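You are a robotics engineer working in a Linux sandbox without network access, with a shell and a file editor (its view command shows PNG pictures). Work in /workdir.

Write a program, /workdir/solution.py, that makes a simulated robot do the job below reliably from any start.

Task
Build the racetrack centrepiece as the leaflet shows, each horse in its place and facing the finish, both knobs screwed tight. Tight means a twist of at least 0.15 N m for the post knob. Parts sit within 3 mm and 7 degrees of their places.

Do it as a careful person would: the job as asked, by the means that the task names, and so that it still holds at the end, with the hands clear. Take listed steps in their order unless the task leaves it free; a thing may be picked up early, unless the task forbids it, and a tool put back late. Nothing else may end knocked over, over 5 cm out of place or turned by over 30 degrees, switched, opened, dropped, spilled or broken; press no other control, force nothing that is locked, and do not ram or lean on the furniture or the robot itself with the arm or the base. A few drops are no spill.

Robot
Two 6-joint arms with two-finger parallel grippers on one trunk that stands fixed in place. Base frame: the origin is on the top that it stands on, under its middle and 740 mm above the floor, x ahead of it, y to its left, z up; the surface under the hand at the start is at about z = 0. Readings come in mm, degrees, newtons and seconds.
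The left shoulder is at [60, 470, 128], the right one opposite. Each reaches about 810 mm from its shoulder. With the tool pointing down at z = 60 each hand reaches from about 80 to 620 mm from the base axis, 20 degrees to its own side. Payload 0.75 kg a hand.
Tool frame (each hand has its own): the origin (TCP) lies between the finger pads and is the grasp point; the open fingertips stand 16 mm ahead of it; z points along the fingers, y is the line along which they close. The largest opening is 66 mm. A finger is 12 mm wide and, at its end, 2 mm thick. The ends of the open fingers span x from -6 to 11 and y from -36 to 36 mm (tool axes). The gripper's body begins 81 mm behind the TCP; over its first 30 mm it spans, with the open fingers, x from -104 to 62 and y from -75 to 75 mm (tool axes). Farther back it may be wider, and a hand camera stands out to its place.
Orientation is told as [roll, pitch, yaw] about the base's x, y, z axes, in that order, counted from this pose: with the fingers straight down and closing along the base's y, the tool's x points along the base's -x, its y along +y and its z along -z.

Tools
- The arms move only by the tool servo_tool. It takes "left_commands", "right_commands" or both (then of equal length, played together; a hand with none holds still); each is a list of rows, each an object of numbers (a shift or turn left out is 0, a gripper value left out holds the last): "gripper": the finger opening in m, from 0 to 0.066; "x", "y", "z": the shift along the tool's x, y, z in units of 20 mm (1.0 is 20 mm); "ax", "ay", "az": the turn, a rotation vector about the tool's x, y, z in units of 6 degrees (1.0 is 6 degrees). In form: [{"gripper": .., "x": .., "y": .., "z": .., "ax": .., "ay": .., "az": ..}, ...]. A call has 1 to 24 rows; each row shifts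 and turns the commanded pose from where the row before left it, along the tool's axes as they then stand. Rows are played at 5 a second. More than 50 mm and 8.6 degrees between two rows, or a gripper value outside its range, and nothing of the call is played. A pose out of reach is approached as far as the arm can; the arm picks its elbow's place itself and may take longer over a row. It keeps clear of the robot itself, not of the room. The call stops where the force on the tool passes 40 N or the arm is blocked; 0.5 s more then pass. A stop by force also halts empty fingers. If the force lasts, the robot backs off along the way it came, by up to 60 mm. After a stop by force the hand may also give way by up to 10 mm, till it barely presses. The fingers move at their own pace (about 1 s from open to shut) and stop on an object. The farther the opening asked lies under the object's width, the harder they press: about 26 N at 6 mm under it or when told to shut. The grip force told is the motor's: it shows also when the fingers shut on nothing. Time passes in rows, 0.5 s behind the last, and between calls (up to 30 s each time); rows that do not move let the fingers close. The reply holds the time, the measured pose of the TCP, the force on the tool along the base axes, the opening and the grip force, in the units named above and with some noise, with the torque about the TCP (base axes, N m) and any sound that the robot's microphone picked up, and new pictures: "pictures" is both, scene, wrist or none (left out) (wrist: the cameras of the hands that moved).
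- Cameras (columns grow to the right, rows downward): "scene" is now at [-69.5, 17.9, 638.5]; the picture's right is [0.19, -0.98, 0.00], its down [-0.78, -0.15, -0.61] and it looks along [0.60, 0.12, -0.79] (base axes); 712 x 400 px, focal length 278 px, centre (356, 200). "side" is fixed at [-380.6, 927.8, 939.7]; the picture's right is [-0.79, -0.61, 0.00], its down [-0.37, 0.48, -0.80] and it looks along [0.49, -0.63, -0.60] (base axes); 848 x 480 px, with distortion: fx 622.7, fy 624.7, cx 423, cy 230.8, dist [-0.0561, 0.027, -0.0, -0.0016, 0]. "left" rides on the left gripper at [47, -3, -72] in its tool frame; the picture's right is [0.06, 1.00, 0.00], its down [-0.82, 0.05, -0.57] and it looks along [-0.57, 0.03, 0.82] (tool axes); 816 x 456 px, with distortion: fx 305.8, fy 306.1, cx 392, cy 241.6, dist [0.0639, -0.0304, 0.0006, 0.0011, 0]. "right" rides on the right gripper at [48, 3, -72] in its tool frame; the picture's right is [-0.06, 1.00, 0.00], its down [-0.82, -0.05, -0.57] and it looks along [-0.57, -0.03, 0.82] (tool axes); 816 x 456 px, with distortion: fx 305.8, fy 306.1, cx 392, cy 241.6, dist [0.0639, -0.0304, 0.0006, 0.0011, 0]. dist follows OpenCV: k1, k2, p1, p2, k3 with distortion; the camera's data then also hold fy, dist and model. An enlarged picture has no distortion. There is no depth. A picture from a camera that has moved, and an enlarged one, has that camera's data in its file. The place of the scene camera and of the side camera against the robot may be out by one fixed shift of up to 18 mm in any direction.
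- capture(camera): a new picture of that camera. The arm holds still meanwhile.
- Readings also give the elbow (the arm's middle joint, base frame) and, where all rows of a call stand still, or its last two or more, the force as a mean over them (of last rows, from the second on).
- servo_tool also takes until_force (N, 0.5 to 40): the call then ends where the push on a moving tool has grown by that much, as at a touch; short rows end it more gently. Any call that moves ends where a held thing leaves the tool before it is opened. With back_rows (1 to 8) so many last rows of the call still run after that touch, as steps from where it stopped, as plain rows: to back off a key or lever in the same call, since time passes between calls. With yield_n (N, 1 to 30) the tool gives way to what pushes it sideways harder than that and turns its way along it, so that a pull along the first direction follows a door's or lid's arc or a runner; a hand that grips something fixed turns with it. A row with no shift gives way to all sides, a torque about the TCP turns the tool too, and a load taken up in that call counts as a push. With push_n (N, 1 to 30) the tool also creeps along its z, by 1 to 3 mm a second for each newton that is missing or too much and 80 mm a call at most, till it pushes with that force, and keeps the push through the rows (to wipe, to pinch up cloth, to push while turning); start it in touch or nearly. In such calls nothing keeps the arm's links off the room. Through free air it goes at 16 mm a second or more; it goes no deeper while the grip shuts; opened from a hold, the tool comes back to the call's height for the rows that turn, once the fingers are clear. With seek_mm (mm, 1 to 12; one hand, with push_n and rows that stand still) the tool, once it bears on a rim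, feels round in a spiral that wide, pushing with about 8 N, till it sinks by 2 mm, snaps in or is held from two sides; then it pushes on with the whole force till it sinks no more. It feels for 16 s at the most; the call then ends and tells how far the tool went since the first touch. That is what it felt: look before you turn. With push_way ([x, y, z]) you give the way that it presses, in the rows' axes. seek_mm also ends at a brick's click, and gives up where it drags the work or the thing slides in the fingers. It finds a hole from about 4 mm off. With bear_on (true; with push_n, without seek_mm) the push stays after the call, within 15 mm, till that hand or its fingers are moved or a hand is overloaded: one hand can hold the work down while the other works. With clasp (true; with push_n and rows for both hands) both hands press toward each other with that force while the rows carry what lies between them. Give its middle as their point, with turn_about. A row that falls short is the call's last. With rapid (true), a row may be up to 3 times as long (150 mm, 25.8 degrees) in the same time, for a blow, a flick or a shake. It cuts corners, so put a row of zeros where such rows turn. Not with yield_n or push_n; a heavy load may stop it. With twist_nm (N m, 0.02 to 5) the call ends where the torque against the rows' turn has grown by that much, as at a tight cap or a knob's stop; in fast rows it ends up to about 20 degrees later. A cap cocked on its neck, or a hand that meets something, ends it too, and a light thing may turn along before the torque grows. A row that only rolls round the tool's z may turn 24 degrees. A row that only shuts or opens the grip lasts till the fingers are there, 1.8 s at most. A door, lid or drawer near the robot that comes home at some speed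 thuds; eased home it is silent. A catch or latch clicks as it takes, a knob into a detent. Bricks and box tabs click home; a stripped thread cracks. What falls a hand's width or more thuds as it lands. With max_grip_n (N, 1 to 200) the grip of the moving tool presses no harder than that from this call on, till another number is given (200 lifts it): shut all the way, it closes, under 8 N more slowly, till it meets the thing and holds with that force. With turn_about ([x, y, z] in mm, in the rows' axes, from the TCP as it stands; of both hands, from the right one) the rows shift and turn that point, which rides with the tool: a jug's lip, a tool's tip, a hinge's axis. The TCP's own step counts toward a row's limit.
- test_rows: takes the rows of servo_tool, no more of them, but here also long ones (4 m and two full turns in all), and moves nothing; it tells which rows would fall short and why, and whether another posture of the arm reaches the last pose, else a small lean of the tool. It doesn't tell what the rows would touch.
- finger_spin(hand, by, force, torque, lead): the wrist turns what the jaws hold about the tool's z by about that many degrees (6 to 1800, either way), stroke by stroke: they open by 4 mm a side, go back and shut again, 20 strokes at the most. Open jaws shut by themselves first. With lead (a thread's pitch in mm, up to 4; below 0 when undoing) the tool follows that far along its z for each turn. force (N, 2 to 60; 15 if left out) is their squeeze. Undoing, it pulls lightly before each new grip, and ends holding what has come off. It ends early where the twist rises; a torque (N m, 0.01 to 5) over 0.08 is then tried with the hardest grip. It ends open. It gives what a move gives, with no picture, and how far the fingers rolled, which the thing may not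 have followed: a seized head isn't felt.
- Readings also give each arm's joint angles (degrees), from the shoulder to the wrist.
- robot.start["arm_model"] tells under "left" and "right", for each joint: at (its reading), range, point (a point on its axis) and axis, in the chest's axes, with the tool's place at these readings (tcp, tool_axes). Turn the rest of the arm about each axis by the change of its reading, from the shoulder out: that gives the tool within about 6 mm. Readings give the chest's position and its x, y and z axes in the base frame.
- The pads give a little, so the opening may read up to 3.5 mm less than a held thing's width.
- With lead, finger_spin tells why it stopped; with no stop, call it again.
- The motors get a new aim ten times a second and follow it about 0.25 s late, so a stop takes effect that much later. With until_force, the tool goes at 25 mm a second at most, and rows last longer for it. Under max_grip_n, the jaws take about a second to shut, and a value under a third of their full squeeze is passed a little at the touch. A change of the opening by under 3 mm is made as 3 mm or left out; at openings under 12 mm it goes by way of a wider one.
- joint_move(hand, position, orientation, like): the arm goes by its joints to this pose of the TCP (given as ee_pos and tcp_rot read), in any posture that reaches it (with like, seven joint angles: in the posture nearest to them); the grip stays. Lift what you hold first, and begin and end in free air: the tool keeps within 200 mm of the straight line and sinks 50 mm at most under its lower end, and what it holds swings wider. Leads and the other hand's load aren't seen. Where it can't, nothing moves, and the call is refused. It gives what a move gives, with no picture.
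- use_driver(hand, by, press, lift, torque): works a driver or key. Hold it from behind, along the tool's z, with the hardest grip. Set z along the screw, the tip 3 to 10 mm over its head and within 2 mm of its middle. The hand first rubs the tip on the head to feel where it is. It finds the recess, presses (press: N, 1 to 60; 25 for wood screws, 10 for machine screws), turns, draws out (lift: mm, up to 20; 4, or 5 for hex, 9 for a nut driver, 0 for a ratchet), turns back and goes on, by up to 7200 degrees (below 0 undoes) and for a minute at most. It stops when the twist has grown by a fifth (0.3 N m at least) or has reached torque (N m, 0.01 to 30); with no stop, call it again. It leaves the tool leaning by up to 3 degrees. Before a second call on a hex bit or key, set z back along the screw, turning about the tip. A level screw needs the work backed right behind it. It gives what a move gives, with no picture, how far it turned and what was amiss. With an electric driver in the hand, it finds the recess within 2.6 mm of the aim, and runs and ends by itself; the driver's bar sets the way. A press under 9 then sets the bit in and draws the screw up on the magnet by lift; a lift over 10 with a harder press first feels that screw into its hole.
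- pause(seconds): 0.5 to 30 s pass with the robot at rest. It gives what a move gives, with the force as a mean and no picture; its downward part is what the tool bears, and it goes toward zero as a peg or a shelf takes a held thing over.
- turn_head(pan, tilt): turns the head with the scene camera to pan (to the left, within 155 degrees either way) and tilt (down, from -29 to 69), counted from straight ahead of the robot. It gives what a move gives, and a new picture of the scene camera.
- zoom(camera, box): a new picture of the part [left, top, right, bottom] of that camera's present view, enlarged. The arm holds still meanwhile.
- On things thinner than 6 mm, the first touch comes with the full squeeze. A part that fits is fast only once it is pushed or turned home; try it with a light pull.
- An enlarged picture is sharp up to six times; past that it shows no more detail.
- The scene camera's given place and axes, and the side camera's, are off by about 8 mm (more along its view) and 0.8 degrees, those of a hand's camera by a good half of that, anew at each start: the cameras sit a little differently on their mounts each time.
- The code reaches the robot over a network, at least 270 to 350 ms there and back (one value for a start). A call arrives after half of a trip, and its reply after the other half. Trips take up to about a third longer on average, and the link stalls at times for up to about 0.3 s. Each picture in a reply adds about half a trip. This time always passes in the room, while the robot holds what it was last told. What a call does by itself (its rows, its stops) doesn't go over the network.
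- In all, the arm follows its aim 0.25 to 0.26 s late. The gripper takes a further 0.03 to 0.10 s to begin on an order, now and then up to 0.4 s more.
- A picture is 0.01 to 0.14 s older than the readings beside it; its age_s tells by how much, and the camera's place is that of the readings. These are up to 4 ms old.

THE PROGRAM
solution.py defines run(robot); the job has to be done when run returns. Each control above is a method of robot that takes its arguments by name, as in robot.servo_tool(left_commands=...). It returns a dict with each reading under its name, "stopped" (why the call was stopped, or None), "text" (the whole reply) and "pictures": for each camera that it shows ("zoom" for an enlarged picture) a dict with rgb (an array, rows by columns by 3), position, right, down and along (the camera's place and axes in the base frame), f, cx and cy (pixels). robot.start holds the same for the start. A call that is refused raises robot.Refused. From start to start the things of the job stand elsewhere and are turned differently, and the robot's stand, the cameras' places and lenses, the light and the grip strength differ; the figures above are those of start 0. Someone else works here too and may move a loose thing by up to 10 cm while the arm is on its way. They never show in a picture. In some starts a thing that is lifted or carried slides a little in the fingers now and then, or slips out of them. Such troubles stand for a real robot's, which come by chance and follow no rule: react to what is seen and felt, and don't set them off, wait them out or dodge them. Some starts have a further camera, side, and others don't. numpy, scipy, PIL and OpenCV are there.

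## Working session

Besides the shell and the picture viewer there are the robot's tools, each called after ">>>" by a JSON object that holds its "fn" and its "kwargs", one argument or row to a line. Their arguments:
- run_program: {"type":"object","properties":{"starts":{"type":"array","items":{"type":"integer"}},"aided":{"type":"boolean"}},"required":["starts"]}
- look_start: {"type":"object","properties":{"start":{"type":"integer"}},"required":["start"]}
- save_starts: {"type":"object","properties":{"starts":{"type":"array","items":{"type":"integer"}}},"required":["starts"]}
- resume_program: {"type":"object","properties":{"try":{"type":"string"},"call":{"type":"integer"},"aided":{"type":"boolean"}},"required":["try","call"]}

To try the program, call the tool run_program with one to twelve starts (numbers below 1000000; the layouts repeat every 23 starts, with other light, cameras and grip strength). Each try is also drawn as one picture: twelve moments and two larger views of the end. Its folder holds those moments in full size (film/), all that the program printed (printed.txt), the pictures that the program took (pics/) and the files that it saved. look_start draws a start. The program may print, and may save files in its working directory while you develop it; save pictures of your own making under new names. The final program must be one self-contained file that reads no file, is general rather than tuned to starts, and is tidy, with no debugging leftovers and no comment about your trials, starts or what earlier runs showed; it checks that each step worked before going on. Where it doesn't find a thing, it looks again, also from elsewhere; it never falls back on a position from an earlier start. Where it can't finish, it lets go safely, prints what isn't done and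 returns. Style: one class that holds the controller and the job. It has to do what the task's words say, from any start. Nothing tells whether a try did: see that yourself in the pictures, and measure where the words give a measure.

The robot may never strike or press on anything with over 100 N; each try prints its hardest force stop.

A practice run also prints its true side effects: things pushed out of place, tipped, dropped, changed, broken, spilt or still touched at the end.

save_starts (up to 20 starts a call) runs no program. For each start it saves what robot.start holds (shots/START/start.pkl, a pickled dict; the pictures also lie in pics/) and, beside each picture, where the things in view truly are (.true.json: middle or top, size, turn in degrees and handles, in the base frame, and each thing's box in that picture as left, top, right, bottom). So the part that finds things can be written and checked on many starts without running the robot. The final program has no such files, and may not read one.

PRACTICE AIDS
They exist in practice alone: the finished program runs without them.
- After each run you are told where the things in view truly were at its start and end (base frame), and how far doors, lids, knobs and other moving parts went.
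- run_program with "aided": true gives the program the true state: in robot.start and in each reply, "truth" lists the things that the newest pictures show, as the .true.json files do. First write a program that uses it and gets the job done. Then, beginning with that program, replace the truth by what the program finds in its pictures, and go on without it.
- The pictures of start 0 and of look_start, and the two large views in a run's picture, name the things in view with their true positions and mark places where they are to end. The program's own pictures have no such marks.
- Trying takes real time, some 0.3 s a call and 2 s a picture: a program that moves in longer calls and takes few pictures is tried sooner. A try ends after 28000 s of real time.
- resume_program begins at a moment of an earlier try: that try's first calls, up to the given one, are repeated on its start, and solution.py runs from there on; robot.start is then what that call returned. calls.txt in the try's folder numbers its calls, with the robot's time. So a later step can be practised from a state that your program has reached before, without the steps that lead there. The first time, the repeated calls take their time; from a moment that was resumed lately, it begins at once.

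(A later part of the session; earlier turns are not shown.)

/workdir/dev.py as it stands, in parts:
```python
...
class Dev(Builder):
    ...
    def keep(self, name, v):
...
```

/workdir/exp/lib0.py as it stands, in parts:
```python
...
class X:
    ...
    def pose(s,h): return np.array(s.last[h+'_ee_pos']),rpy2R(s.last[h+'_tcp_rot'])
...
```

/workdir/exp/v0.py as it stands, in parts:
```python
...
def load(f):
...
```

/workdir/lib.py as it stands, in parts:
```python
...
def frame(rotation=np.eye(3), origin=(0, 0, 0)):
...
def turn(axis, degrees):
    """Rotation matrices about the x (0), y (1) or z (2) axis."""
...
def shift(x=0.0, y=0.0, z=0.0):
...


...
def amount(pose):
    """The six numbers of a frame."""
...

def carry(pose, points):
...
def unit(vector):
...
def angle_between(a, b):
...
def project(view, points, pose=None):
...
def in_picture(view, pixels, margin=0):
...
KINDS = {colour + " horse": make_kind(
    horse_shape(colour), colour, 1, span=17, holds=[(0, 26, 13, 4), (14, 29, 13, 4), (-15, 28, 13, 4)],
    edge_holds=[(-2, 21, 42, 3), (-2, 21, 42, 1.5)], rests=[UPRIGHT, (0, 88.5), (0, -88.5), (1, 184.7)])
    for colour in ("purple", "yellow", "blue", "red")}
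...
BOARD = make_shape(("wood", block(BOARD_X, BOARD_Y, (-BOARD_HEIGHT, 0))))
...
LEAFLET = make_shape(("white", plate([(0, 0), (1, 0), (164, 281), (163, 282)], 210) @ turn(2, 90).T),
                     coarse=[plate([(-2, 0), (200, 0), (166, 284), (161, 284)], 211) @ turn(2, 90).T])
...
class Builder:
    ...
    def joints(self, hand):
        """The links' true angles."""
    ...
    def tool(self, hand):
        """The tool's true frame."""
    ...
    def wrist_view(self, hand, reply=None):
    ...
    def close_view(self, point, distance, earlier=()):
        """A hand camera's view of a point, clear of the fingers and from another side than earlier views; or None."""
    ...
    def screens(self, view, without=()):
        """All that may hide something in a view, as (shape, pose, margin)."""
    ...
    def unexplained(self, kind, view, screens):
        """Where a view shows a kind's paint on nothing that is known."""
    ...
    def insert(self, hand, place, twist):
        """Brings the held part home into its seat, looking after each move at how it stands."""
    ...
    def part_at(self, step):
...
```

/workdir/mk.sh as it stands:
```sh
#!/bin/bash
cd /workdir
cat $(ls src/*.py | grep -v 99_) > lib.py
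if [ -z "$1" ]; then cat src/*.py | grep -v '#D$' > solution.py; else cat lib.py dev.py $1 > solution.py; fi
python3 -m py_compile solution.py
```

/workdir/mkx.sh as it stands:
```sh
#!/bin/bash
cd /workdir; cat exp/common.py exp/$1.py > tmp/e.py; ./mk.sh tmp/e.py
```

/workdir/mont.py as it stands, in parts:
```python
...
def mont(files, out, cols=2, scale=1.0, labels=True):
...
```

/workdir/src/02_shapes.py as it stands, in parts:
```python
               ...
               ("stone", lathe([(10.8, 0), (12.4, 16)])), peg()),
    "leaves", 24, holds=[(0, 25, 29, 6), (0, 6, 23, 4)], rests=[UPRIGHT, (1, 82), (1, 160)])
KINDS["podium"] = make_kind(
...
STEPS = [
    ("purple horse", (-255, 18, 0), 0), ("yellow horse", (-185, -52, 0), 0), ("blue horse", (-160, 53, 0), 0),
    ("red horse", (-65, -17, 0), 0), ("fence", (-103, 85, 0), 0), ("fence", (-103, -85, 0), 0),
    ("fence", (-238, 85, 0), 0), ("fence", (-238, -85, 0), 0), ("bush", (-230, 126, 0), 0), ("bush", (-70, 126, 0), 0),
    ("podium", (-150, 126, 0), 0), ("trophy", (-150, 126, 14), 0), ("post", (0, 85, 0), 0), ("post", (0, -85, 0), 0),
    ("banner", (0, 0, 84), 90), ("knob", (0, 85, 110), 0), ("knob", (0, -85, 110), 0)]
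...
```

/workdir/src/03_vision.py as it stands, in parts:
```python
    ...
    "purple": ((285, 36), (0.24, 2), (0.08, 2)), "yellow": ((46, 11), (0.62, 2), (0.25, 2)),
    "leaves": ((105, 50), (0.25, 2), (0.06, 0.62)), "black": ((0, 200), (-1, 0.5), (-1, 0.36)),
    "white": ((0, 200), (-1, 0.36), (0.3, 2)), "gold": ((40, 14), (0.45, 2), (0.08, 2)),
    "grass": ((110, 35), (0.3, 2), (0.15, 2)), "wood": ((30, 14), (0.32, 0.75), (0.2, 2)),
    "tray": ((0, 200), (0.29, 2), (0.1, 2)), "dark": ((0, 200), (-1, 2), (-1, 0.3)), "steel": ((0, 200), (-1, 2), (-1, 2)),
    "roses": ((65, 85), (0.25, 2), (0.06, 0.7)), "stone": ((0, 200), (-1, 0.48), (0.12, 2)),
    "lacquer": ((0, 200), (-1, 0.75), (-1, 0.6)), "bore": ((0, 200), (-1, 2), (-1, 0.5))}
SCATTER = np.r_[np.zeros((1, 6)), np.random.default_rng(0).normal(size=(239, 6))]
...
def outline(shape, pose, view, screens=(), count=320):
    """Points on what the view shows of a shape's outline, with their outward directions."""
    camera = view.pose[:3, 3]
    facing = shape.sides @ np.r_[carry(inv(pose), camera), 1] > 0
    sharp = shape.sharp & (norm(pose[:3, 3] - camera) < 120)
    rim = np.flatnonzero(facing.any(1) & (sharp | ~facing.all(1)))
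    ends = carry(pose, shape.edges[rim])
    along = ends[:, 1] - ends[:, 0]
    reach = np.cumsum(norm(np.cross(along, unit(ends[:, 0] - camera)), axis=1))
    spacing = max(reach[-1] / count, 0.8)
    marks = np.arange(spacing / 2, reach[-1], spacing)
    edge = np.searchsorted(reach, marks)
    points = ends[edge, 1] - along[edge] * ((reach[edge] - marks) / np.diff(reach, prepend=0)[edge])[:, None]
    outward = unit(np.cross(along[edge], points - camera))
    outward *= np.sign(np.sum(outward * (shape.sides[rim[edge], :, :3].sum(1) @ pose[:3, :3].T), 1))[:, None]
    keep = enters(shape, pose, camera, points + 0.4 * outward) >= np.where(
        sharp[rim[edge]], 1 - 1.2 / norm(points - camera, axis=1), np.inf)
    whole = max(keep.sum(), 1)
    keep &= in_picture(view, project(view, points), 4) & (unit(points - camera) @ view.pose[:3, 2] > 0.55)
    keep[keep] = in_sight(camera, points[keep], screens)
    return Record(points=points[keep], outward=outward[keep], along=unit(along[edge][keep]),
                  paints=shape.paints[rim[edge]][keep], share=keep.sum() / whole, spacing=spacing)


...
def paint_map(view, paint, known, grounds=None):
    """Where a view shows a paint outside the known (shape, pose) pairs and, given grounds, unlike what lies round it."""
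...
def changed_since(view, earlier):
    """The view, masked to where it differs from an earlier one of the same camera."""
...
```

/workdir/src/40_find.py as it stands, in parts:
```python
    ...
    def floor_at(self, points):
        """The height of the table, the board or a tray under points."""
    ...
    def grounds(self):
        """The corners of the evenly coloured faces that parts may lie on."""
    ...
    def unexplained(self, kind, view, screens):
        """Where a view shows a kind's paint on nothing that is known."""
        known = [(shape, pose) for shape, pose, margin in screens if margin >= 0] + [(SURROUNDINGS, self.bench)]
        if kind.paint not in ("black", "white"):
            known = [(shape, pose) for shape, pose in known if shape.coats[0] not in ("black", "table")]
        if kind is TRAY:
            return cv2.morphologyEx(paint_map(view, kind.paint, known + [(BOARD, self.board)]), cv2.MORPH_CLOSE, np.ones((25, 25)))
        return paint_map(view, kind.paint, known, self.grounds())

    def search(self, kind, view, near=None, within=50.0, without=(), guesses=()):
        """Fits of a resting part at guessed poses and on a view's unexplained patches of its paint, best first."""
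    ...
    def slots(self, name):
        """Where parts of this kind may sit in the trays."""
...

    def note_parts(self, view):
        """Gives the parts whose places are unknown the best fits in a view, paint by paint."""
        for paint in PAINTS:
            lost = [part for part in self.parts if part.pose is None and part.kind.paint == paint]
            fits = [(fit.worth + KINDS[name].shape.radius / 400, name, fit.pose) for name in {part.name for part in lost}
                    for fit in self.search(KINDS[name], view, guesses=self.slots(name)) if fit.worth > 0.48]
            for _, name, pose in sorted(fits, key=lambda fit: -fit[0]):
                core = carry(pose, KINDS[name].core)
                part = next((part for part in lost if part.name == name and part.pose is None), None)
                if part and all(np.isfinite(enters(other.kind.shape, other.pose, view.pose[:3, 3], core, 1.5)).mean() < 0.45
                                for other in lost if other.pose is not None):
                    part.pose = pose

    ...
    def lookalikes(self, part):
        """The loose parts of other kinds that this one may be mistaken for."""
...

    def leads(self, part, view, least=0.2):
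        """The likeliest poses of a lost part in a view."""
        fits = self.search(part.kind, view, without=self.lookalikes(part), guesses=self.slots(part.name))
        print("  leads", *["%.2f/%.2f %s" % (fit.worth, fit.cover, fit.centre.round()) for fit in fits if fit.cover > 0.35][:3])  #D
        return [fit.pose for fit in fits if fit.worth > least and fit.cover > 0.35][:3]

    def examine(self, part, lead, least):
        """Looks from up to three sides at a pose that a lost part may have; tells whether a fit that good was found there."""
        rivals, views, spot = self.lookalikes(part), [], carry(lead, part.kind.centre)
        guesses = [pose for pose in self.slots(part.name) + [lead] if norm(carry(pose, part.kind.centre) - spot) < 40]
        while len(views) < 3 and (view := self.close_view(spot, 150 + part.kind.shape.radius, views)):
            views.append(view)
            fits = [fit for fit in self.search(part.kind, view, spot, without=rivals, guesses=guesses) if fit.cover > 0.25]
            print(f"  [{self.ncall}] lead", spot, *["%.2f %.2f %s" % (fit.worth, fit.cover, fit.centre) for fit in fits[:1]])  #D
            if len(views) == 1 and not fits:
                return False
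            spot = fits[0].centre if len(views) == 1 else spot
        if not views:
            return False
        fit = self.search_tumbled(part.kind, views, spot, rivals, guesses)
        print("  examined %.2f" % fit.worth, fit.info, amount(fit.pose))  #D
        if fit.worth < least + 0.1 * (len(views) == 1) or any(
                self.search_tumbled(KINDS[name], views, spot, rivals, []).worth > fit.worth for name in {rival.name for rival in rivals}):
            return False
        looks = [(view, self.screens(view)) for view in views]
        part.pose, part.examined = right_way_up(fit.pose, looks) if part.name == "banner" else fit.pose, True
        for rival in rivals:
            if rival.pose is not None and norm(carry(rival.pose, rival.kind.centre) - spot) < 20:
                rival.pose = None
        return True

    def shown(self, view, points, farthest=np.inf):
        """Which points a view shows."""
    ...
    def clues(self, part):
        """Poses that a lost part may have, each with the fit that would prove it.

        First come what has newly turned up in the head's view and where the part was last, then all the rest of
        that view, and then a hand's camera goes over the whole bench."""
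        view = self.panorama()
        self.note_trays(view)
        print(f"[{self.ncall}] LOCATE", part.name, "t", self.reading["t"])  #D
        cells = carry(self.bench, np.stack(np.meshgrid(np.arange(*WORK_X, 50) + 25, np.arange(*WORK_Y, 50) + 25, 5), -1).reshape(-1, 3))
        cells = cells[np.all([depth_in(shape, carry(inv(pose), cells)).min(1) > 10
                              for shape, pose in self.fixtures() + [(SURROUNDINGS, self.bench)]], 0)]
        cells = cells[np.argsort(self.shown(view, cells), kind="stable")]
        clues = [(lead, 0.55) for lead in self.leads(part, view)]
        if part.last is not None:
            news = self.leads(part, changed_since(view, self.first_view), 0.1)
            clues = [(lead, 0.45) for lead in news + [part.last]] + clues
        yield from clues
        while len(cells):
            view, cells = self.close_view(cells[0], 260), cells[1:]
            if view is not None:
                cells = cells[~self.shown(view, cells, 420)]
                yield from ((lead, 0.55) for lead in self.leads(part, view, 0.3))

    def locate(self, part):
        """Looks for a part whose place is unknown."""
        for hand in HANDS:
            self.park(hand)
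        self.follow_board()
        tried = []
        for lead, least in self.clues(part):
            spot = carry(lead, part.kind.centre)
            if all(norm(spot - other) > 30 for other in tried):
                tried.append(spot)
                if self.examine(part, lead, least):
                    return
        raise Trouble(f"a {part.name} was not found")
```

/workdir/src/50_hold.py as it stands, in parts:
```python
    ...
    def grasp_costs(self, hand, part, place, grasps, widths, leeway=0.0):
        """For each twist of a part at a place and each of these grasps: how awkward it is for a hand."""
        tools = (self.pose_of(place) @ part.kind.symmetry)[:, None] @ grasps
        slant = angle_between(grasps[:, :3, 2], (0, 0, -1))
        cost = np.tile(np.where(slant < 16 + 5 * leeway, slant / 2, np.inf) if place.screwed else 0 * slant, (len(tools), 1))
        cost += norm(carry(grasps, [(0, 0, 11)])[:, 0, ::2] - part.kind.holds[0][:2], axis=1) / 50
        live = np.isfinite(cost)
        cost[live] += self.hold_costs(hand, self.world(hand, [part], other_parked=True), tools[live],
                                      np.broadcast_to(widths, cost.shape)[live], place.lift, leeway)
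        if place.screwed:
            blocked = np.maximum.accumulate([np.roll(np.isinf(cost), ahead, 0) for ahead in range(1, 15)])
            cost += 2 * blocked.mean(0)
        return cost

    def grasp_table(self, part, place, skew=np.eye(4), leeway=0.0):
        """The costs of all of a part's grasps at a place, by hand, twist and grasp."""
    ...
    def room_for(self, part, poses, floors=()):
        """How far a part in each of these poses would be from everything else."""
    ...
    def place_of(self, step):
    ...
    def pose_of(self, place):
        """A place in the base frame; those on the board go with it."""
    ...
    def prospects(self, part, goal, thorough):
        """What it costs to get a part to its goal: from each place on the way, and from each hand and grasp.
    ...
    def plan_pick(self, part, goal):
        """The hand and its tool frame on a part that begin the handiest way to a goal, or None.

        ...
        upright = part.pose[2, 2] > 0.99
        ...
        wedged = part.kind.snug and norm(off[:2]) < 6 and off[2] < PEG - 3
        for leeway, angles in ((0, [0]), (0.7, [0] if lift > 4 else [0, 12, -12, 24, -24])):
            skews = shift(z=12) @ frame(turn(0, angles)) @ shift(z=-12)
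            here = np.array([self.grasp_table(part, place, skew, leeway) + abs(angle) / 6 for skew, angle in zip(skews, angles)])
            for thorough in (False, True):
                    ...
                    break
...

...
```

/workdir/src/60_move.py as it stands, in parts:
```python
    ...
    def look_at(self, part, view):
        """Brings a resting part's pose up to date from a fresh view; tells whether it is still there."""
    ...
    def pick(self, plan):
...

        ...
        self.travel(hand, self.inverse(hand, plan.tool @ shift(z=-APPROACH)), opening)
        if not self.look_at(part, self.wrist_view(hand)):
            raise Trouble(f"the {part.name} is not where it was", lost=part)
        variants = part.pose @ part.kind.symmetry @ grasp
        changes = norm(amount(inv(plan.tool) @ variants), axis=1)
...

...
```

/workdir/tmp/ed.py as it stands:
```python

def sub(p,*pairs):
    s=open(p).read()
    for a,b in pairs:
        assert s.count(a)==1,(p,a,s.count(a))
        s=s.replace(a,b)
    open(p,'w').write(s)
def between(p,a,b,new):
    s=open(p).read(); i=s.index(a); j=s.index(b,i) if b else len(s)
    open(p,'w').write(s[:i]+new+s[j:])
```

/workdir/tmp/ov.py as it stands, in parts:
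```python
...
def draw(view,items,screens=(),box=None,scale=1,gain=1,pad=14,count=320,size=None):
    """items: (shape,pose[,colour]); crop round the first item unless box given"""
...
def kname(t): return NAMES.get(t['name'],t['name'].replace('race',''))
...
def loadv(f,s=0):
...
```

View /workdir/tmp/a.png

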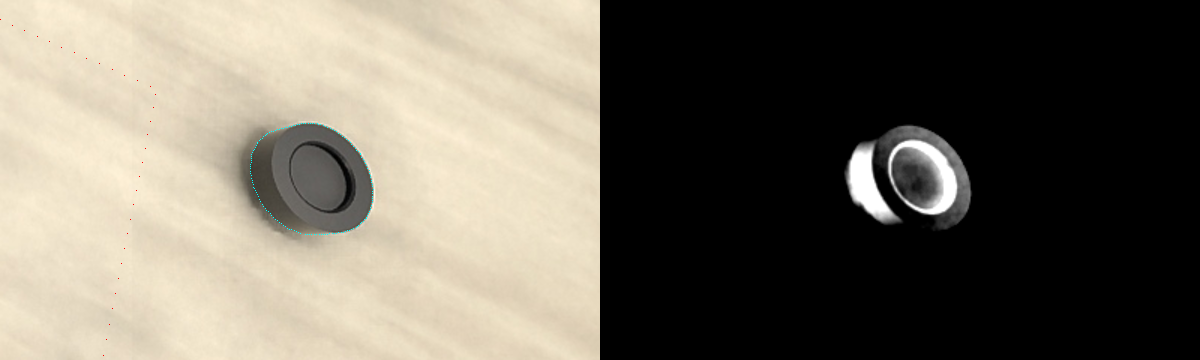

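```bash
cd /workdir && cat > tmp/t75.py <<'EOF'
import sys,glob; sys.path.insert(0,'tmp')
from ov import *
ims=[]
for n in (725,746):
    F=glob.glob(f'runs/030_start72/v/{n:04d}*')[0]; print(F)
    b,v=loadv(F); k=KINDS['podium']
    ims.append(draw(v,[(k.shape,shift(69,-213,11))],box=np.array([0,0,816,456]),scale=0.8))
    h=F.split('_')[-1][:-4]; print(b.joints(h),b.arm[h].offsets)
mont(ims,'tmp/a.png',2)
EOF
python3 tmp/t75.py
```

```text
runs/030_start72/v/0725_left.pkl
[ 85.16  47.18  49.99  13.12  55.38 153.06] [-0.41  0.05 -0.32  1.1   0.33  0.56]
runs/030_start72/v/0746_right.pkl
[ 78.74   3.97 111.71   7.58  84.71 -15.27] [ 0.83 -0.13  0.02 -1.74 -0.75 -3.44]
```

View /workdir/tmp/a.png

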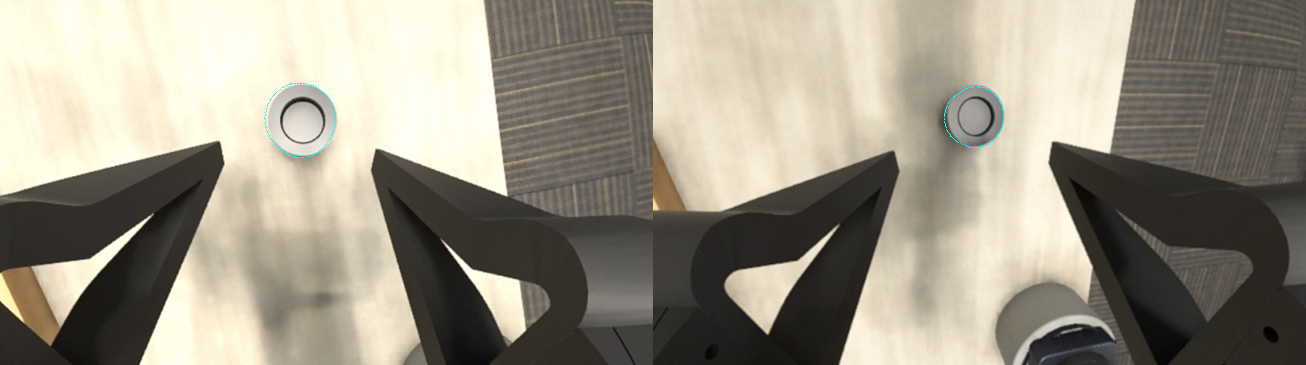

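```bash
cd /workdir && bash tmp/dl.sh runs/030_start69 | awk '/PICK bush/{f=1} /PICK post/{f=0} f' | cut -c1-300 | head -20; echo; echo 53;  bash tmp/dl.sh runs/030_start53 | awk '/DROP bush/{f=1} /PICK podium/{f=0} f' | cut -c1-400 | head -12; echo 54; bash tmp/dl.sh runs/030_start54 | grep -B3 SKIP | cut -c1-420; echo 57;  bash tmp/dl.sh runs/030_start57 | grep -B3 "SKIP ('fence" | cut -c1-420
```

```text
[511] PICK bush R s0 w29 c4 | [516] ! bush is not where it was | ex .15 | SKIP ('bush', (-230, 126, 0), 0) | [700] TROUBLE a bush was not found
[708] PICK bush R s15 w29 c1 | [715] MOVE R c1 goal
[718] DROP bush [465 -27 108] height 57 | DROPPED [([459, -34, 33], -20, 81)] | ex .71 [.76 .67 .68 .47 .] [465 -28 31 83 48 -95]
[751] PICK bush R s36 w29 skew -12 c7 | [760] MOVE R c2 goal
[783] PICK podium R s0 w38 c4
[787] PICK podium R s18 w38 c4 | [794] MOVE R c6 [. -85 .]
[816] PICK podium L s8 w38 c.4 | [827] MOVE L c.7 goal
[848] PICK trophy L s30 w26 c2 | [851] ! trophy is not where it was | ex .75 [.69 .8 .85 .] [663 317 -2 . . .]
[875] PICK trophy L s30 w26 c2 | [883] MOVE L c1 goal
[887] DROP trophy [484 70 70] height 32 | DROPPED [([479, 76, 55], 174, 0)] | ex .24 | ex .28 | ex .32 | SKIP ('trophy', (-150, 126, 14), 0) | [1089] TROUBLE a trophy was not found

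53
[555] DROP bush [443 -73 95] height 43 | DROPPED [([484, -141, 13], 147, 81)] | ex .68 [.74 .69 .59 .7 .] [489 -153 12 -49 70 57]
[590] PICK bush R s9 w29 skew 12 c20 | [595] ! fingers landed on the bush | ex .69 [.7 .71 .65 .69 .] [490 -153 12 -49 70 57]
[626] PICK bush R s8 w29 c18 | [631] ! fingers landed on the bush | ex .66 [.69 .68 .61 .72 .] [489 -155 11 -50 70 58] | [661] TROUBLE no bush can be taken | ex .67 [.68 .71 .63 .7 .] [489 -153 12 -50 70 57]
[691] PICK bush R s8 w29 skew 24 c27 | SKIP ('bush', (-70, 126, 0), 0) | [696] ! fingers landed on the bush
54
[373] PICK fence L s0 w10 c.2 | [380] MOVE L c.3 goal
[382] DROP fence [344 230 70] height 38 | DROPPED [([322, 226, 25], -104, 89)] | ex .69 [.7 .73 .62 .9 .] [334 221 24 61 -79 -79]
[414] PICK fence L s7 w24 c10 | [421] MOVE L c9 handover | [434] MOVE R c5 handover | [448] MOVE L c.5 goal
[495] PICK fence L s9 w24 skew 24 c14 | [502] ! fence was missed | ex .61 [.59 .69 .55 .78 .] [135 333 34 140 112 .] | [528] TROUBLE no fence can be taken | ex .59 [.59 .54 .63 .78 .] [136 333 34 140 112 .] | [554] TROUBLE no fence can be taken | ex .59 [.59 .6 .57 .76 .] [135 332 31 140 112 .] | [580] TROUBLE no fence can be taken | ex .56 [.6 .61 .64 .77 .06] [134 332 31 -111 139 -2] | [606] TROUBLE no fence can be
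57
[330] PICK fence L s4 w10 c.4 | [337] MOVE L c.2 goal
[357] PICK fence L s15 w10 c.9 | [365] MOVE L c.4 goal
[367] DROP fence [344 439 91] height 56 | DROPPED [([379, 387, 17], -166, 98)] | ex .23 | ex .36 | ex .45 [.45 .4 .53 .78 .] [549 22 33 131 122 .] | ex .29 | ex .40 | ex .45 [.51 .28 .56 .59 .] [-64 -76 37 131 122 .] | ex .35 | ex .37 | ex .30 | ex .37 | ex .31 | ex .56 [.6 .64 .63 .9 .06] [370 400 18 -6 123 -106]
[531] PICK fence L s7 w10 c11 | STOP 539 servo_tool stopped in row 2 (L hand): the held thing L the tool; the commanded pose is now the measured one | ex .29 | ex .27 | ex .35 | ex .34 | ex .36 | ex .46 [.51 .31 .57 .54 .] [-68 -83 33 131 122 .] | ex .25 | ex .32 | ex .43 [.64 .41 .26 .45 .] [-24 635 9 . . 86] | ex .28 | ex .42 [.42 .42 .43 .83 .] [-5 729 34 131 122 .] | ex .29 | ex .21 | ex .37 | ex .32 | ex .29 | e
```

```bash
cd /workdir && awk '/^\[511\]/,/^\[700\]/' runs/030_start69/log.txt | grep -v stands | cut -c1-150 | grep -v '^  leads *$' | head -12;  awk '/^\[887\]/,/^\[1089\]/' runs/030_start69/log.txt | grep -v stands | cut -c1-150 | grep -E 'lead|exam' | head -8; cat > tmp/t76.py <<'EOF'
import sys,glob; sys.path.insert(0,'tmp')
from ov import *
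# crops round a point with the unexplained map: run:lo-hi:name:x,y,z[:max]
ims=[]
for a in sys.argv[1:]:
    r,rg,name,P,*mx=a.split(':'); lo,hi=map(int,rg.split('-')); P=np.array(eval(P),float); k=KINDS[name]; n=0
    for F in sorted(glob.glob(f'runs/{r}/v/*.pkl')):
        if lo<=int(F.split('/')[-1][:4])<=hi and '_z' not in F and n<int(mx[0] if mx else 4):
            b,v=loadv(F)
            if not (in_picture(v,project(v,P),10) and unit(P-v.pose[:3,3])@v.pose[:3,2]>.6): continue
            n+=1; px=project(v,P); s=(k.shape.radius+22)*v.focal[0]/norm(P-v.pose[:3,3])*1.2
            M=np.array([[100/s,0,100-px[0]*100/s],[0,100/s,100-px[1]*100/s]])
            found=b.unexplained(k,v,b.screens(v))
            im=np.vstack([cv2.warpAffine(v.rgb[:,:,::-1],M,(200,200)),cv2.warpAffine(np.dstack([found*255]*3).astype(np.uint8),M,(200,200))])
            ims.append(cv2.putText(im,F.split('/')[-1][:-4],(3,212),0,.45,(0,255,255)))
mont(ims,'tmp/a.png',7)
EOF
python3 tmp/t76.py 030_start69:516-700:bush:184,-306,25:4 030_start69:890-1089:trophy:482,68,55:3 030_start57:370-460:fence:379,387,17:3 030_start72:1100-1200:post:256,602,73:4
```

```text
[511] PICK bush right slant 0 width 29 skew 0 cost 4.2 at [ 247.43 -306.08   12.01] t 778.1
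  look bush 0.14 1.00 [-7.3   1.36 -0.15  0.    0.    0.  ]
  search 0.15 [-7.  6.  0.  0.  0.  0.] []
[516] TROUBLE the bush is not where it was
  board 0.75 [ 0.01  0.03  0.    0.    0.   -0.07]
  board 0.75 [-0.  0.  0.  0.  0.  0.]
  tray [-0.    0.01  0.    0.    0.   -0.  ]
  tray [-0. -0.  0.  0.  0. -0.]
[533] LOCATE bush t 794.8
  leads 0.27/0.45 [421. 181.  47.] 0.12/0.37 [432.  31.  34.]
  leads 0.22/0.41 [420. 180.  48.] 0.17/0.39 [432.  21.  33.]
  [536] lead [419.76 180.27  47.78]
  leads 0.36/0.66 [603. 422.  25.] 0.30/0.51 [493. 511.  25.]
  leads
  [912] lead [662.89 321.47  23.06]
  [915] lead [603.07 422.2   24.91] 0.34 0.55 [618.58 436.02  26.02]
  [918] lead [618.58 436.02  26.02] 0.14 0.48 [636.87 427.34  11.85]
  [921] lead [618.58 436.02  26.02] 0.18 0.72 [626.4  434.87  18.11]
  examined 0.24 [0.2  0.23 0.29 0.67 0.  ] [626.93 434.35  43.36 -22.39 178.6    0.  ]
  [924] lead [493.46 511.29  25.39] 0.27 0.67 [521.28 532.39  16.84]
```

View /workdir/tmp/a.png

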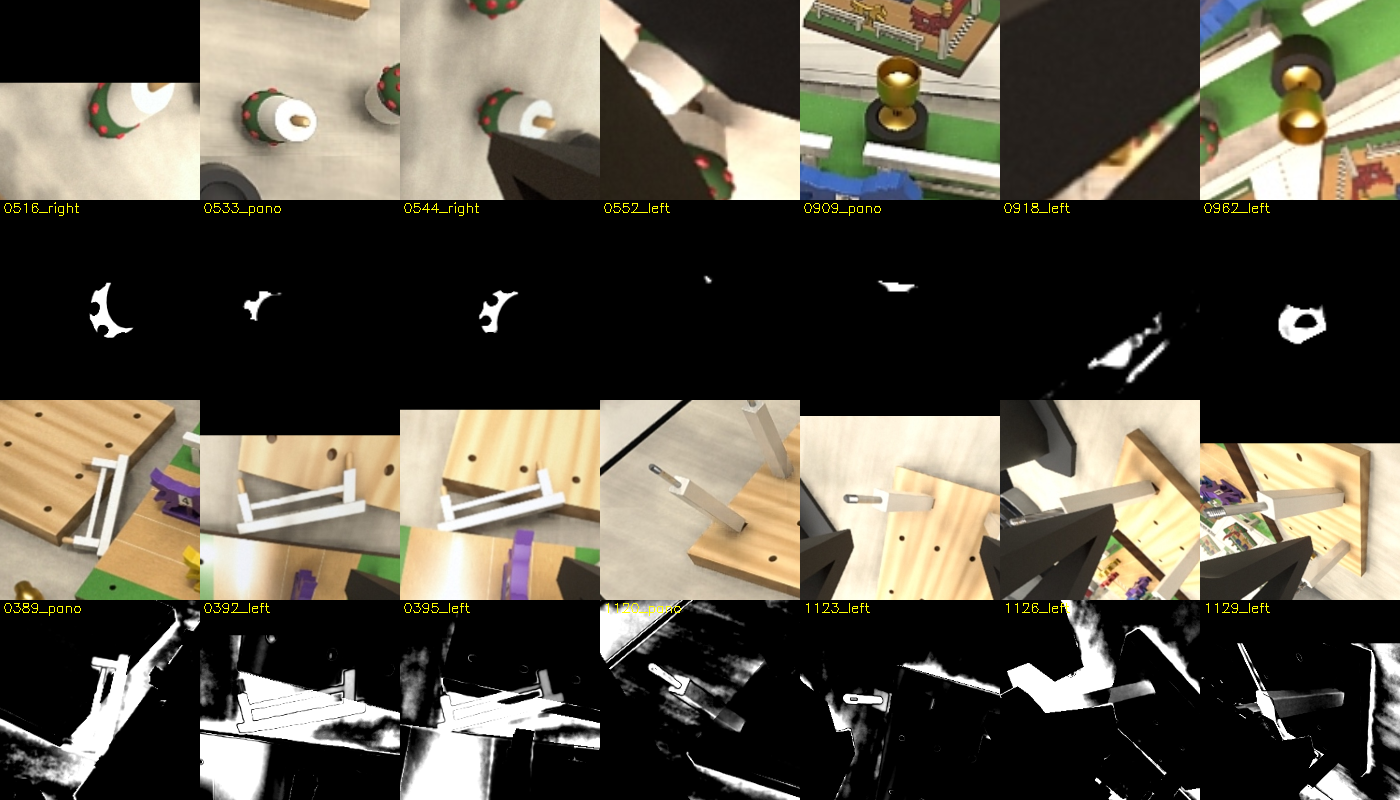

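```bash
cd /workdir
bash tmp/dl.sh runs/030_start54 | awk '/PICK fence/{f=1} /373/{f=0} f' | cut -c1-260 | head; awk '/^\[495\]/,/^\[502\]/' runs/030_start54/log.txt | cut -c1-150; awk '/^\[590\]/,/^\[595\]/' runs/030_start53/log.txt | cut -c1-150;  cat > tmp/t77.py <<'EOF'
import sys,glob; sys.path.insert(0,'tmp')
from ov import *
def tr(run,name,lo,hi,near=None):
    last=None
    for n,(c,kw,r) in enumerate(pickle.load(open(f'runs/{run}/log.pkl','rb')),1):
        if lo<=n<=hi and r.get('truth'):
            T=[(t['centre'],t['yaw'],t['tilt']) for t in r['truth'] if kname(t)==name and (near is None or norm(np.array(t['centre'][:2])-near)<90)]
            if T and T!=last: print(run,n,T); last=T
if __name__=='__main__':
    tr('030_start54','fence',30,530,(150,340)); tr('030_start69','bush',400,540,(177,-294)); tr('030_start53','bush',560,700,(484,-141))
    ims=[]
    for r,lo,name in (('030_start54',495,'fence'),('030_start53',590,'bush'),('030_start53',626,'bush')):
        F=[f for f in sorted(glob.glob(f'runs/{r}/v/*.pkl')) if int(f.split('/')[-1][:4])>lo][0]
        b,v=loadv(F); ims.append(draw(v,[(p.kind.shape,p.pose) for p in b.parts if p.name==name and p.pose is not None]+[(LEAFLET,b.leaflet,(0,0,255)),(BOARD,b.board,(0,0,255))],box=np.array([150,0,650,330]),scale=0.9))
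    mont(ims,'tmp/a.png',3)
EOF
python3 tmp/t77.py
```

```text
[270] PICK fence L s8 w10 c.6 | [279] MOVE L c1 goal
[281] DROP fence [191 338 104] height 72 | DROPPED [([142, 334, 16], -104, 122), ([237, 353, 30], -95, 0), ([286, 349, 30], -95, 0)] | ex .56 [.55 .65 .65 .91 .06] [153 330 20 80 -104 -59]
[315] PICK fence L s8 w10 c.7 | [322] MOVE L c1 goal
[344] PICK fence L s0 w10 c.2 | [351] MOVE L c.2 goal
[414] PICK fence L s7 w24 c10 | [421] MOVE L c9 handover | [434] MOVE R c5 handover | [448] MOVE L c.5 goal
[495] PICK fence L s9 w24 skew 24 c14 | [502] ! fence was missed | ex .61 [.59 .69 .55 .78 .] [135 333 34 140 112 .] | [528] TROUBLE no fence can be taken | ex .59 [.59 .54 .63 .78 .] [136 333 34 140 112 .] | [554] TROUBLE no fence can be taken | ex .59 [.59 .
[697] PICK bush R s0 w29 c4 | [704] MOVE R c4 [. -85 .]
[706] DROP bush [170 -175 97] height 66 | DROPPED [] | ex .73 [.75 .76 .69 .68 .] [-23 -276 11 58 66 -66]
[738] PICK bush R s4 w29 c4 | [746] MOVE R c4 [. -85 .]
[769] PICK bush L s4 w29 c.1 | [778] MOVE L c.1 goal
[495] PICK fence left slant 9 width 24 skew 24 cost 14.5 at [153.36 330.46  20.71] t 744.5
  look fence 0.64 0.69 [ 0.66 -0.71 -0.05 -0.   -0.13  0.07]
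  search 0.65 [ 1. -1.  0. -0. -0.  0.] []
  settle [ 0.14  0.24 -0.47] 0.28
  grip 8.7 of 24
[502] TROUBLE the fence was missed
[590] PICK bush right slant 9 width 29 skew 12 cost 20.3 at [ 489.66 -153.12   12.46] t 937.4
  look bush 0.70 1.00 [-0.36 -0.86  0.21 -0.71 -0.    0.1 ]
  search 0.70 [-1. -1.  0. -1. -0.  0.] []
[595] TROUBLE the fingers landed on the bush
030_start54 30 [([187.0, 357.0, 30.0], -95.0, 0), ([237.0, 353.0, 30.0], -95.0, 0)]
030_start54 278 [([186.0, 355.0, 53.0], -95.0, 0), ([237.0, 353.0, 30.0], -95.0, 0)]
030_start54 281 [([187.0, 339.0, 116.0], -95.0, 1), ([237.0, 353.0, 30.0], -95.0, 0)]
030_start54 282 [([142.0, 334.0, 17.0], -105.0, 122), ([237.0, 353.0, 30.0], -95.0, 0)]
030_start54 283 [([142.0, 334.0, 16.0], -104.0, 122), ([237.0, 353.0, 30.0], -95.0, 0)]
030_start54 320 [([142.0, 334.0, 16.0], -104.0, 122), ([236.0, 353.0, 30.0], -95.0, 1)]
030_start54 321 [([142.0, 334.0, 16.0], -104.0, 122), ([236.0, 352.0, 54.0], -95.0, 1)]
030_start54 324 [([142.0, 334.0, 16.0], -104.0, 122)]
030_start54 350 [([142.0, 334.0, 16.0], -104.0, 123)]
030_start54 500 [([131.0, 335.0, 28.0], -102.0, 174)]
030_start54 501 [([134.0, 334.0, 23.0], -103.0, 180)]
030_start69 400 [([177.0, -294.0, 25.0], -85.0, 157), ([200.0, -360.0, 26.0], -3.0, 0)]
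030_start53 560 [([484.0, -141.0, 13.0], 147.0, 81)]
```

View /workdir/tmp/a.png

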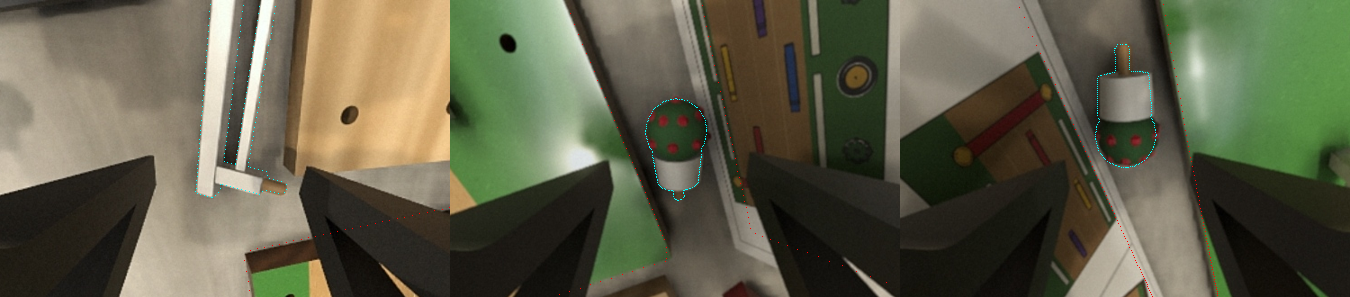

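```bash
cd /workdir && cat > tmp/e1.py <<'EOF'
from ed import *
sub('src/03_vision.py',('''"black": ((0, 200), (-1, 0.5), (-1, 0.36)),''','''"black": ((0, 200), (-1, 0.5), (-1, 0.46)),'''),
('''    "lacquer": ((0, 200), (-1, 0.75), (-1, 0.6)), "bore"''','''    "bore"'''),
('"steel": ((0, 200)','"glossy": ((0, 200)'),
('''    reach = np.cumsum(norm(np.cross(along, unit(ends[:, 0] - camera)), axis=1))
    spacing = max(reach[-1] / count, 0.8)
    marks = np.arange(spacing / 2, reach[-1], spacing)
    edge = np.searchsorted(reach, marks)
    points = ends[edge, 1] - along[edge] * ((reach[edge] - marks) / np.diff(reach, prepend=0)[edge])[:, None]
''','''    lengths = norm(np.cross(along, unit(ends[:, 0] - camera)), axis=1)
    reach, spacing = np.cumsum(lengths), max(lengths.sum() / count, 0.8)
    marks = np.arange(spacing / 2, reach.max(initial=0), spacing)
    edge = np.searchsorted(reach, marks)
    points = ends[edge, 1] - along[edge] * ((reach[edge] - marks) / lengths[edge])[:, None]
'''),(", share=keep.sum() / whole, spacing=spacing)",", share=keep.sum() / whole)"))
s=open('src/02_shapes.py').read().replace('"steel"','"glossy"').replace('"lacquer"','"glossy"'); open('src/02_shapes.py','w').write(s)
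sub('src/02_shapes.py',('holds=[(0, 25, 29, 6), (0, 6, 23, 4)], rests','holds=[(0, 25, 29, 6), (0, 6, 23, 4)], edge_holds=[(0, 14.7, 51, 5)], rests'))
sub('src/50_hold.py',("part.kind.holds[0][:2], axis=1) / 50\n","part.kind.holds[0][:2], axis=1) / 50 + 8 * (widths > 45)\n"))
sub('src/40_find.py',('not in ("black", "table")]','not in ("black", "glossy", "table")]'),
('''        return paint_map(view, kind.paint, known, self.grounds())
''','''        found = paint_map(view, kind.paint, known, self.grounds())
        if kind.paint == "leaves":  # A bush on its head shows only a rim of them.
            return np.minimum(2.5 * cv2.GaussianBlur(found, (0, 0), 4 * view.focal[0] / view.pose[2, 3]), 1)
        return found
'''))
between('src/40_find.py','    def leads(self','        if not views:','''    def leads(self, part, view, least, likely=0.65):
        """The best poses for a lost part in a view, each with whether it is a likely one."""
        fits = self.search(part.kind, view, without=self.lookalikes(part), guesses=self.slots(part.name) + self.seats(part.name))
        print("  leads", *["%.2f/%.2f %s" % (fit.worth, fit.cover, fit.centre.round()) for fit in fits if fit.cover > 0.35][:3])  #D
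        return [(fit.pose, fit.worth > likely) for fit in fits if fit.worth > least and fit.cover > 0.35][:3]

    def examine(self, part, lead, likely):
        """Looks from up to three sides at a pose that a lost part may have; tells whether it was found there."""
        rivals, views, spot = self.lookalikes(part), [], carry(lead, part.kind.centre)
        guesses = [pose for pose in self.slots(part.name) + self.seats(part.name) + [lead]
                   if norm(carry(pose, part.kind.centre) - spot) < 40]
        fits = []
        while len(views) < (3 if fits else 1 + likely) and (view := self.close_view(spot, 150 + part.kind.shape.radius, views)):
            views.append(view)
            if not fits:
                fits = [fit for fit in self.search(part.kind, view, spot, without=rivals, guesses=guesses) if fit.cover > 0.25]
                spot = fits[0].centre if fits else spot
                print(f"  [{self.ncall}] lead", spot, *["%.2f %.2f" % (fit.worth, fit.cover) for fit in fits[:1]])  #D
''')
sub('src/40_find.py',("        if not views:\n","        if not fits:\n"),
("if fit.worth < least + 0.1 * (len(views) == 1)","if fit.worth < 0.55 - 0.1 * likely + 0.1 * (len(views) == 1)"),
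("each with the fit that would prove it.","each with whether it is a likely one."),
('''        clues = [(lead, 0.55) for lead in self.leads(part, view)]
        if part.last is not None:
            news = self.leads(part, changed_since(view, self.first_view), 0.1)
            clues = [(lead, 0.45) for lead in news + [part.last]] + clues
''','''        clues = self.leads(part, view, 0.2)
        if part.last is not None:
            clues = self.leads(part, changed_since(view, self.first_view), 0.1, 0.1) + [(part.last, True)] + clues
'''),
("yield from ((lead, 0.55) for lead in self.leads(part, view, 0.3))","yield from self.leads(part, view, 0.3)"),
('''        for lead, least in self.clues(part):
            spot = carry(lead, part.kind.centre)
            if all(norm(spot - other) > 30 for other in tried):
                tried.append(spot)
                if self.examine(part, lead, least):
''','''        for lead, likely in self.clues(part):
            spot = carry(lead, part.kind.centre)
            if sum(norm(spot - other) < 30 for other in tried) <= likely:
                tried.append(spot)
                if self.examine(part, lead, likely):
'''),
('''    def note_parts(self''','''    def seats(self, name):
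        """The leaflet's places for parts of this kind that are still free."""
        return [self.pose_of(self.place_of(step)) for step in STEPS if step[0] == name and not self.part_at(step)]

    def note_parts(self'''))
sub('src/60_move.py',('''        if not self.look_at(part, self.wrist_view(hand)):
''','''        if not self.look_at(part, self.wrist_view(hand)):
            self.failed.append((hand, plan.tool))
'''))
EOF
python3 tmp/e1.py; ./mkx.sh e9; cat > tmp/t78.py <<'EOF'
import sys,glob; sys.path.insert(0,'tmp')
from ov import *
def S(r,lo,hi,name,P):
    P=np.array(P,float)
    for F in sorted(glob.glob(f'runs/{r}/v/*.pkl')):
        if lo<=int(F.split('/')[-1][:4])<=hi and '_z' not in F:
            b,v=loadv(F)
            if not b.shown(v,P[None]+(0,0,25))[0]: continue
            k=KINDS[name]; W=[p for p in b.parts if p.name==name and p.pose is not None and norm(p.pose[:2,3]-P[:2])<20]
            fits=b.search(k,v,None if 'pano' in F else P,without=W)
            print(F[-14:-4],name,*['%.2f/%.2f d%.0f t%.0f;'%(f.worth,f.cover,norm(f.centre[:2]-P[:2]),angle_between(f.pose[:3,2],(0,0,1))) for f in fits[:3]])
S('030_start69',530,700,'bush',(172,-294,15)); S('030_start72',725,800,'podium',(69,-213,20)); S('030_start69',900,1089,'trophy',(482,68,60))
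F=[f for f in sorted(glob.glob('runs/030_start72/v/*.pkl')) if int(f.split('/')[-1][:4])<=1441][-1]
b,v=loadv(F); b.permitted=lambda *a:True
p=[p for p in b.parts if p.name=='banner'][0]; print(amount(p.pose))
place=Record(pose=p.pose,lift=0,plugged=False,screwed=False)
for ang in (0,12,-12,24,-24,36,-36):
    t=b.grasp_table(p,place,shift(z=12) @ frame(turn(0, ang)) @ shift(z=-12),0.7); print(ang,np.isfinite(t).sum((1,2)),t.min())
pr=b.prospects(p,b.place_of(STEPS[14]),True); print(np.isfinite(pr.held).sum(1), len(pr.places))
print(b.floor_at(p.pose[:3, 3]) - carry(p.pose, p.kind.shape.corners)[:, 2].min())
EOF
python3 tmp/t78.py
```

```text
/0533_pano bush 0.56/0.48 d4 t160; 0.32/0.71 d536 t0; 0.13/0.30 d578 t82;
0544_right bush 0.54/0.64 d7 t82;
0567_right bush 0.33/0.67 d10 t82;
0570_right bush 0.53/0.50 d7 t82;
0586_right bush 0.46/0.47 d6 t160;
/0604_left bush
0610_right bush 0.39/0.38 d6 t160;
0640_right bush 0.29/0.32 d6 t160;
0650_right bush 0.43/0.60 d9 t82;
/0674_left bush
/0725_left podium
/0743_pano podium 0.86/0.98 d1 t0; 0.38/1.00 d1023 t32; 0.35/0.97 d983 t33;
0746_right podium 0.33/0.21 d2 t0;
0769_right podium 0.91/0.97 d2 t0;
/0909_pano trophy 0.30/0.69 d22 t87;
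/0962_left trophy 0.68/0.75 d14 t0; 0.50/0.75 d33 t0;
/0965_left trophy 0.68/0.71 d14 t0;
/0968_left trophy 0.63/0.70 d7 t0; 0.54/0.74 d18 t0;
/0971_left trophy 0.69/0.77 d4 t0;
/0986_left trophy 0.29/0.55 d10 t180;
/0989_left trophy 0.01/0.23 d39 t87;
/0992_left trophy 0.57/0.76 d10 t0;
1009_right trophy 0.22/0.45 d23 t87;
/1046_left trophy 0.29/0.54 d3 t180;
/1065_left trophy 0.50/0.71 d9 t0;
[ 615.24 -230.46   -3.11    0.      0.     85.28]
0 [0 0] inf
12 [0 0] inf
-12 [0 0] inf
24 [0 0] inf
-24 [0 0] inf
36 [0 0] inf
-36 [0 0] inf
[94 94] 19
3.108068855909462
```

```bash
cd /workdir && cat > tmp/e1.py <<'EOF'
from ed import *
sub('src/50_hold.py',("[0, 12, -12, 24, -24])):\n","[0, 12, -12, 24, -24, 33, -33])):\n"),
("frame(turn(0, angles)) @ shift(z=-12)\n","frame(turn(0, angles)) @ frame(origin=np.outer(12 + np.abs(angles) / 8, (0, 0, -1)))\n"))
EOF
python3 tmp/e1.py; ./mkx.sh e9; cat > tmp/t79.py <<'EOF'
import sys,glob,time; sys.path.insert(0,'tmp')
from ov import *
F=[f for f in sorted(glob.glob('runs/030_start72/v/*.pkl')) if int(f.split('/')[-1][:4])<=1441][-1]
b,v=loadv(F); b.permitted=lambda *a:True
p=[p for p in b.parts if p.name=='banner'][0]; p0=p.pose.copy(); goal=b.place_of(STEPS[14])
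print('board',amount(b.board)[[0,1,5]],'banner in board',(inv(b.board)@p0)[:2,3])
for yaw in (85,60,30,0,120,150):
    out=[]
    for x in (580,615,640,665,690):
        p.pose=frame(turn(2,yaw),(x,-230,-3)); t=time.time(); pl=b.plan_pick(p,goal)
        out.append('%d:'%x+('none' if not pl else '%s c%.0f sk%.0f s%.0f'%(pl.hand[0],pl.cost,amount(pl.skew)[3],angle_between(pl.tool[:3,2],(0,0,-1))))+' room%.0f'%b.room_for(p,p.pose[None])[0])
    print(yaw,*out,sep=' | ')
EOF
python3 tmp/t79.py; python3 - <<'EOF'
import sys,glob,json; sys.path.insert(0,'tmp')
from ov import *
B=[[365,-77,-93],[380,-79,-94],[348,-136,-86],[365,80,-94],[347,-125,-87],[361,-126,-87],[319,-180,-92],[325,-129,-95],[267,-64,-87],[331,-118,-91],[330,-104,-87],[372,47,-94]]
B=[(347,-68,-94),(350,-48,-94),(333,-149,-86),(357,67,-93),(331,-123,-88),(357,-135,-87),(308,-168,-92),(320,-132,-94),(251,-76,-88),(315,-122,-92),(331,-111,-87),(357,36,-94)]
for n in range(12):
    T=json.load(open(f'shots/{n}/pics/000_scene.true.json')); T=T if isinstance(T,list) else T['things']
    bo=frame(turn(2,B[n][2]),(*B[n][:2],0))
    print(n,[(t['centre'][:2],carry(inv(bo),t['centre'])[:2].round().tolist(),round((t['yaw']-B[n][2])%180)) for t in T if 'banner' in t['name']],end='; ')
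EOF
```

```text
board [358.72  67.39 -93.07] banner in board [283.7 272.1]
85 | 580:r c10 sk12 s12 room58 | 615:r c14 sk24 s24 room60 | 640:r c17 sk24 s24 room60 | 665:r c21 sk33 s33 room54 | 690:none room29
60 | 580:r c7 sk0 s15 room60 | 615:r c12 sk12 s19 room60 | 640:r c16 sk12 s32 room39 | 665:r c22 sk33 s33 room14 | 690:none room-11
30 | 580:r c6 sk0 s15 room60 | 615:r c8 sk0 s30 room30 | 640:r c9 sk0 s30 room5 | 665:r c11 sk0 s30 room-19 | 690:none room-23
0 | 580:r c6 sk0 s15 room54 | 615:r c7 sk0 s30 room20 | 640:r c9 sk0 s30 room-5 | 665:r c10 sk0 s45 room-23 | 690:r c11 sk0 s45 room-23
120 | 580:r c7 sk0 s30 room60 | 615:r c11 sk12 s32 room56 | 640:r c13 sk12 s32 room31 | 665:r c19 sk24 s28 room6 | 690:none room-19
150 | 580:r c6 sk0 s15 room60 | 615:r c7 sk0 s30 room26 | 640:r c8 sk0 s30 room1 | 665:r c9 sk0 s45 room-23 | 690:r c9 sk0 s45 room-23
0 [([566.0, -274.0], [190.0, 233.0], 179)]; 1 [([615.0, -303.0], [236.0, 282.0], 14)]; 2 [([573.0, -340.0], [207.0, 226.0], 148)]; 3 [([610.0, -229.0], [282.0, 268.0], 178)]; 4 [([536.0, -310.0], [194.0, 198.0], 54)]; 5 [([552.0, -362.0], [237.0, 183.0], 164)]; 6 [([578.0, -354.0], [176.0, 276.0], 27)]; 7 [([517.0, -337.0], [191.0, 211.0], 25)]; 8 [([511.0, -332.0], [265.0, 251.0], 94)]; 9 [([558.0, -333.0], [202.0, 250.0], 74)]; 10 [([617.0, -368.0], [272.0, 272.0], 35)]; 11 [([546.0, -257.0], [279.0, 209.0], 142)]; 
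```

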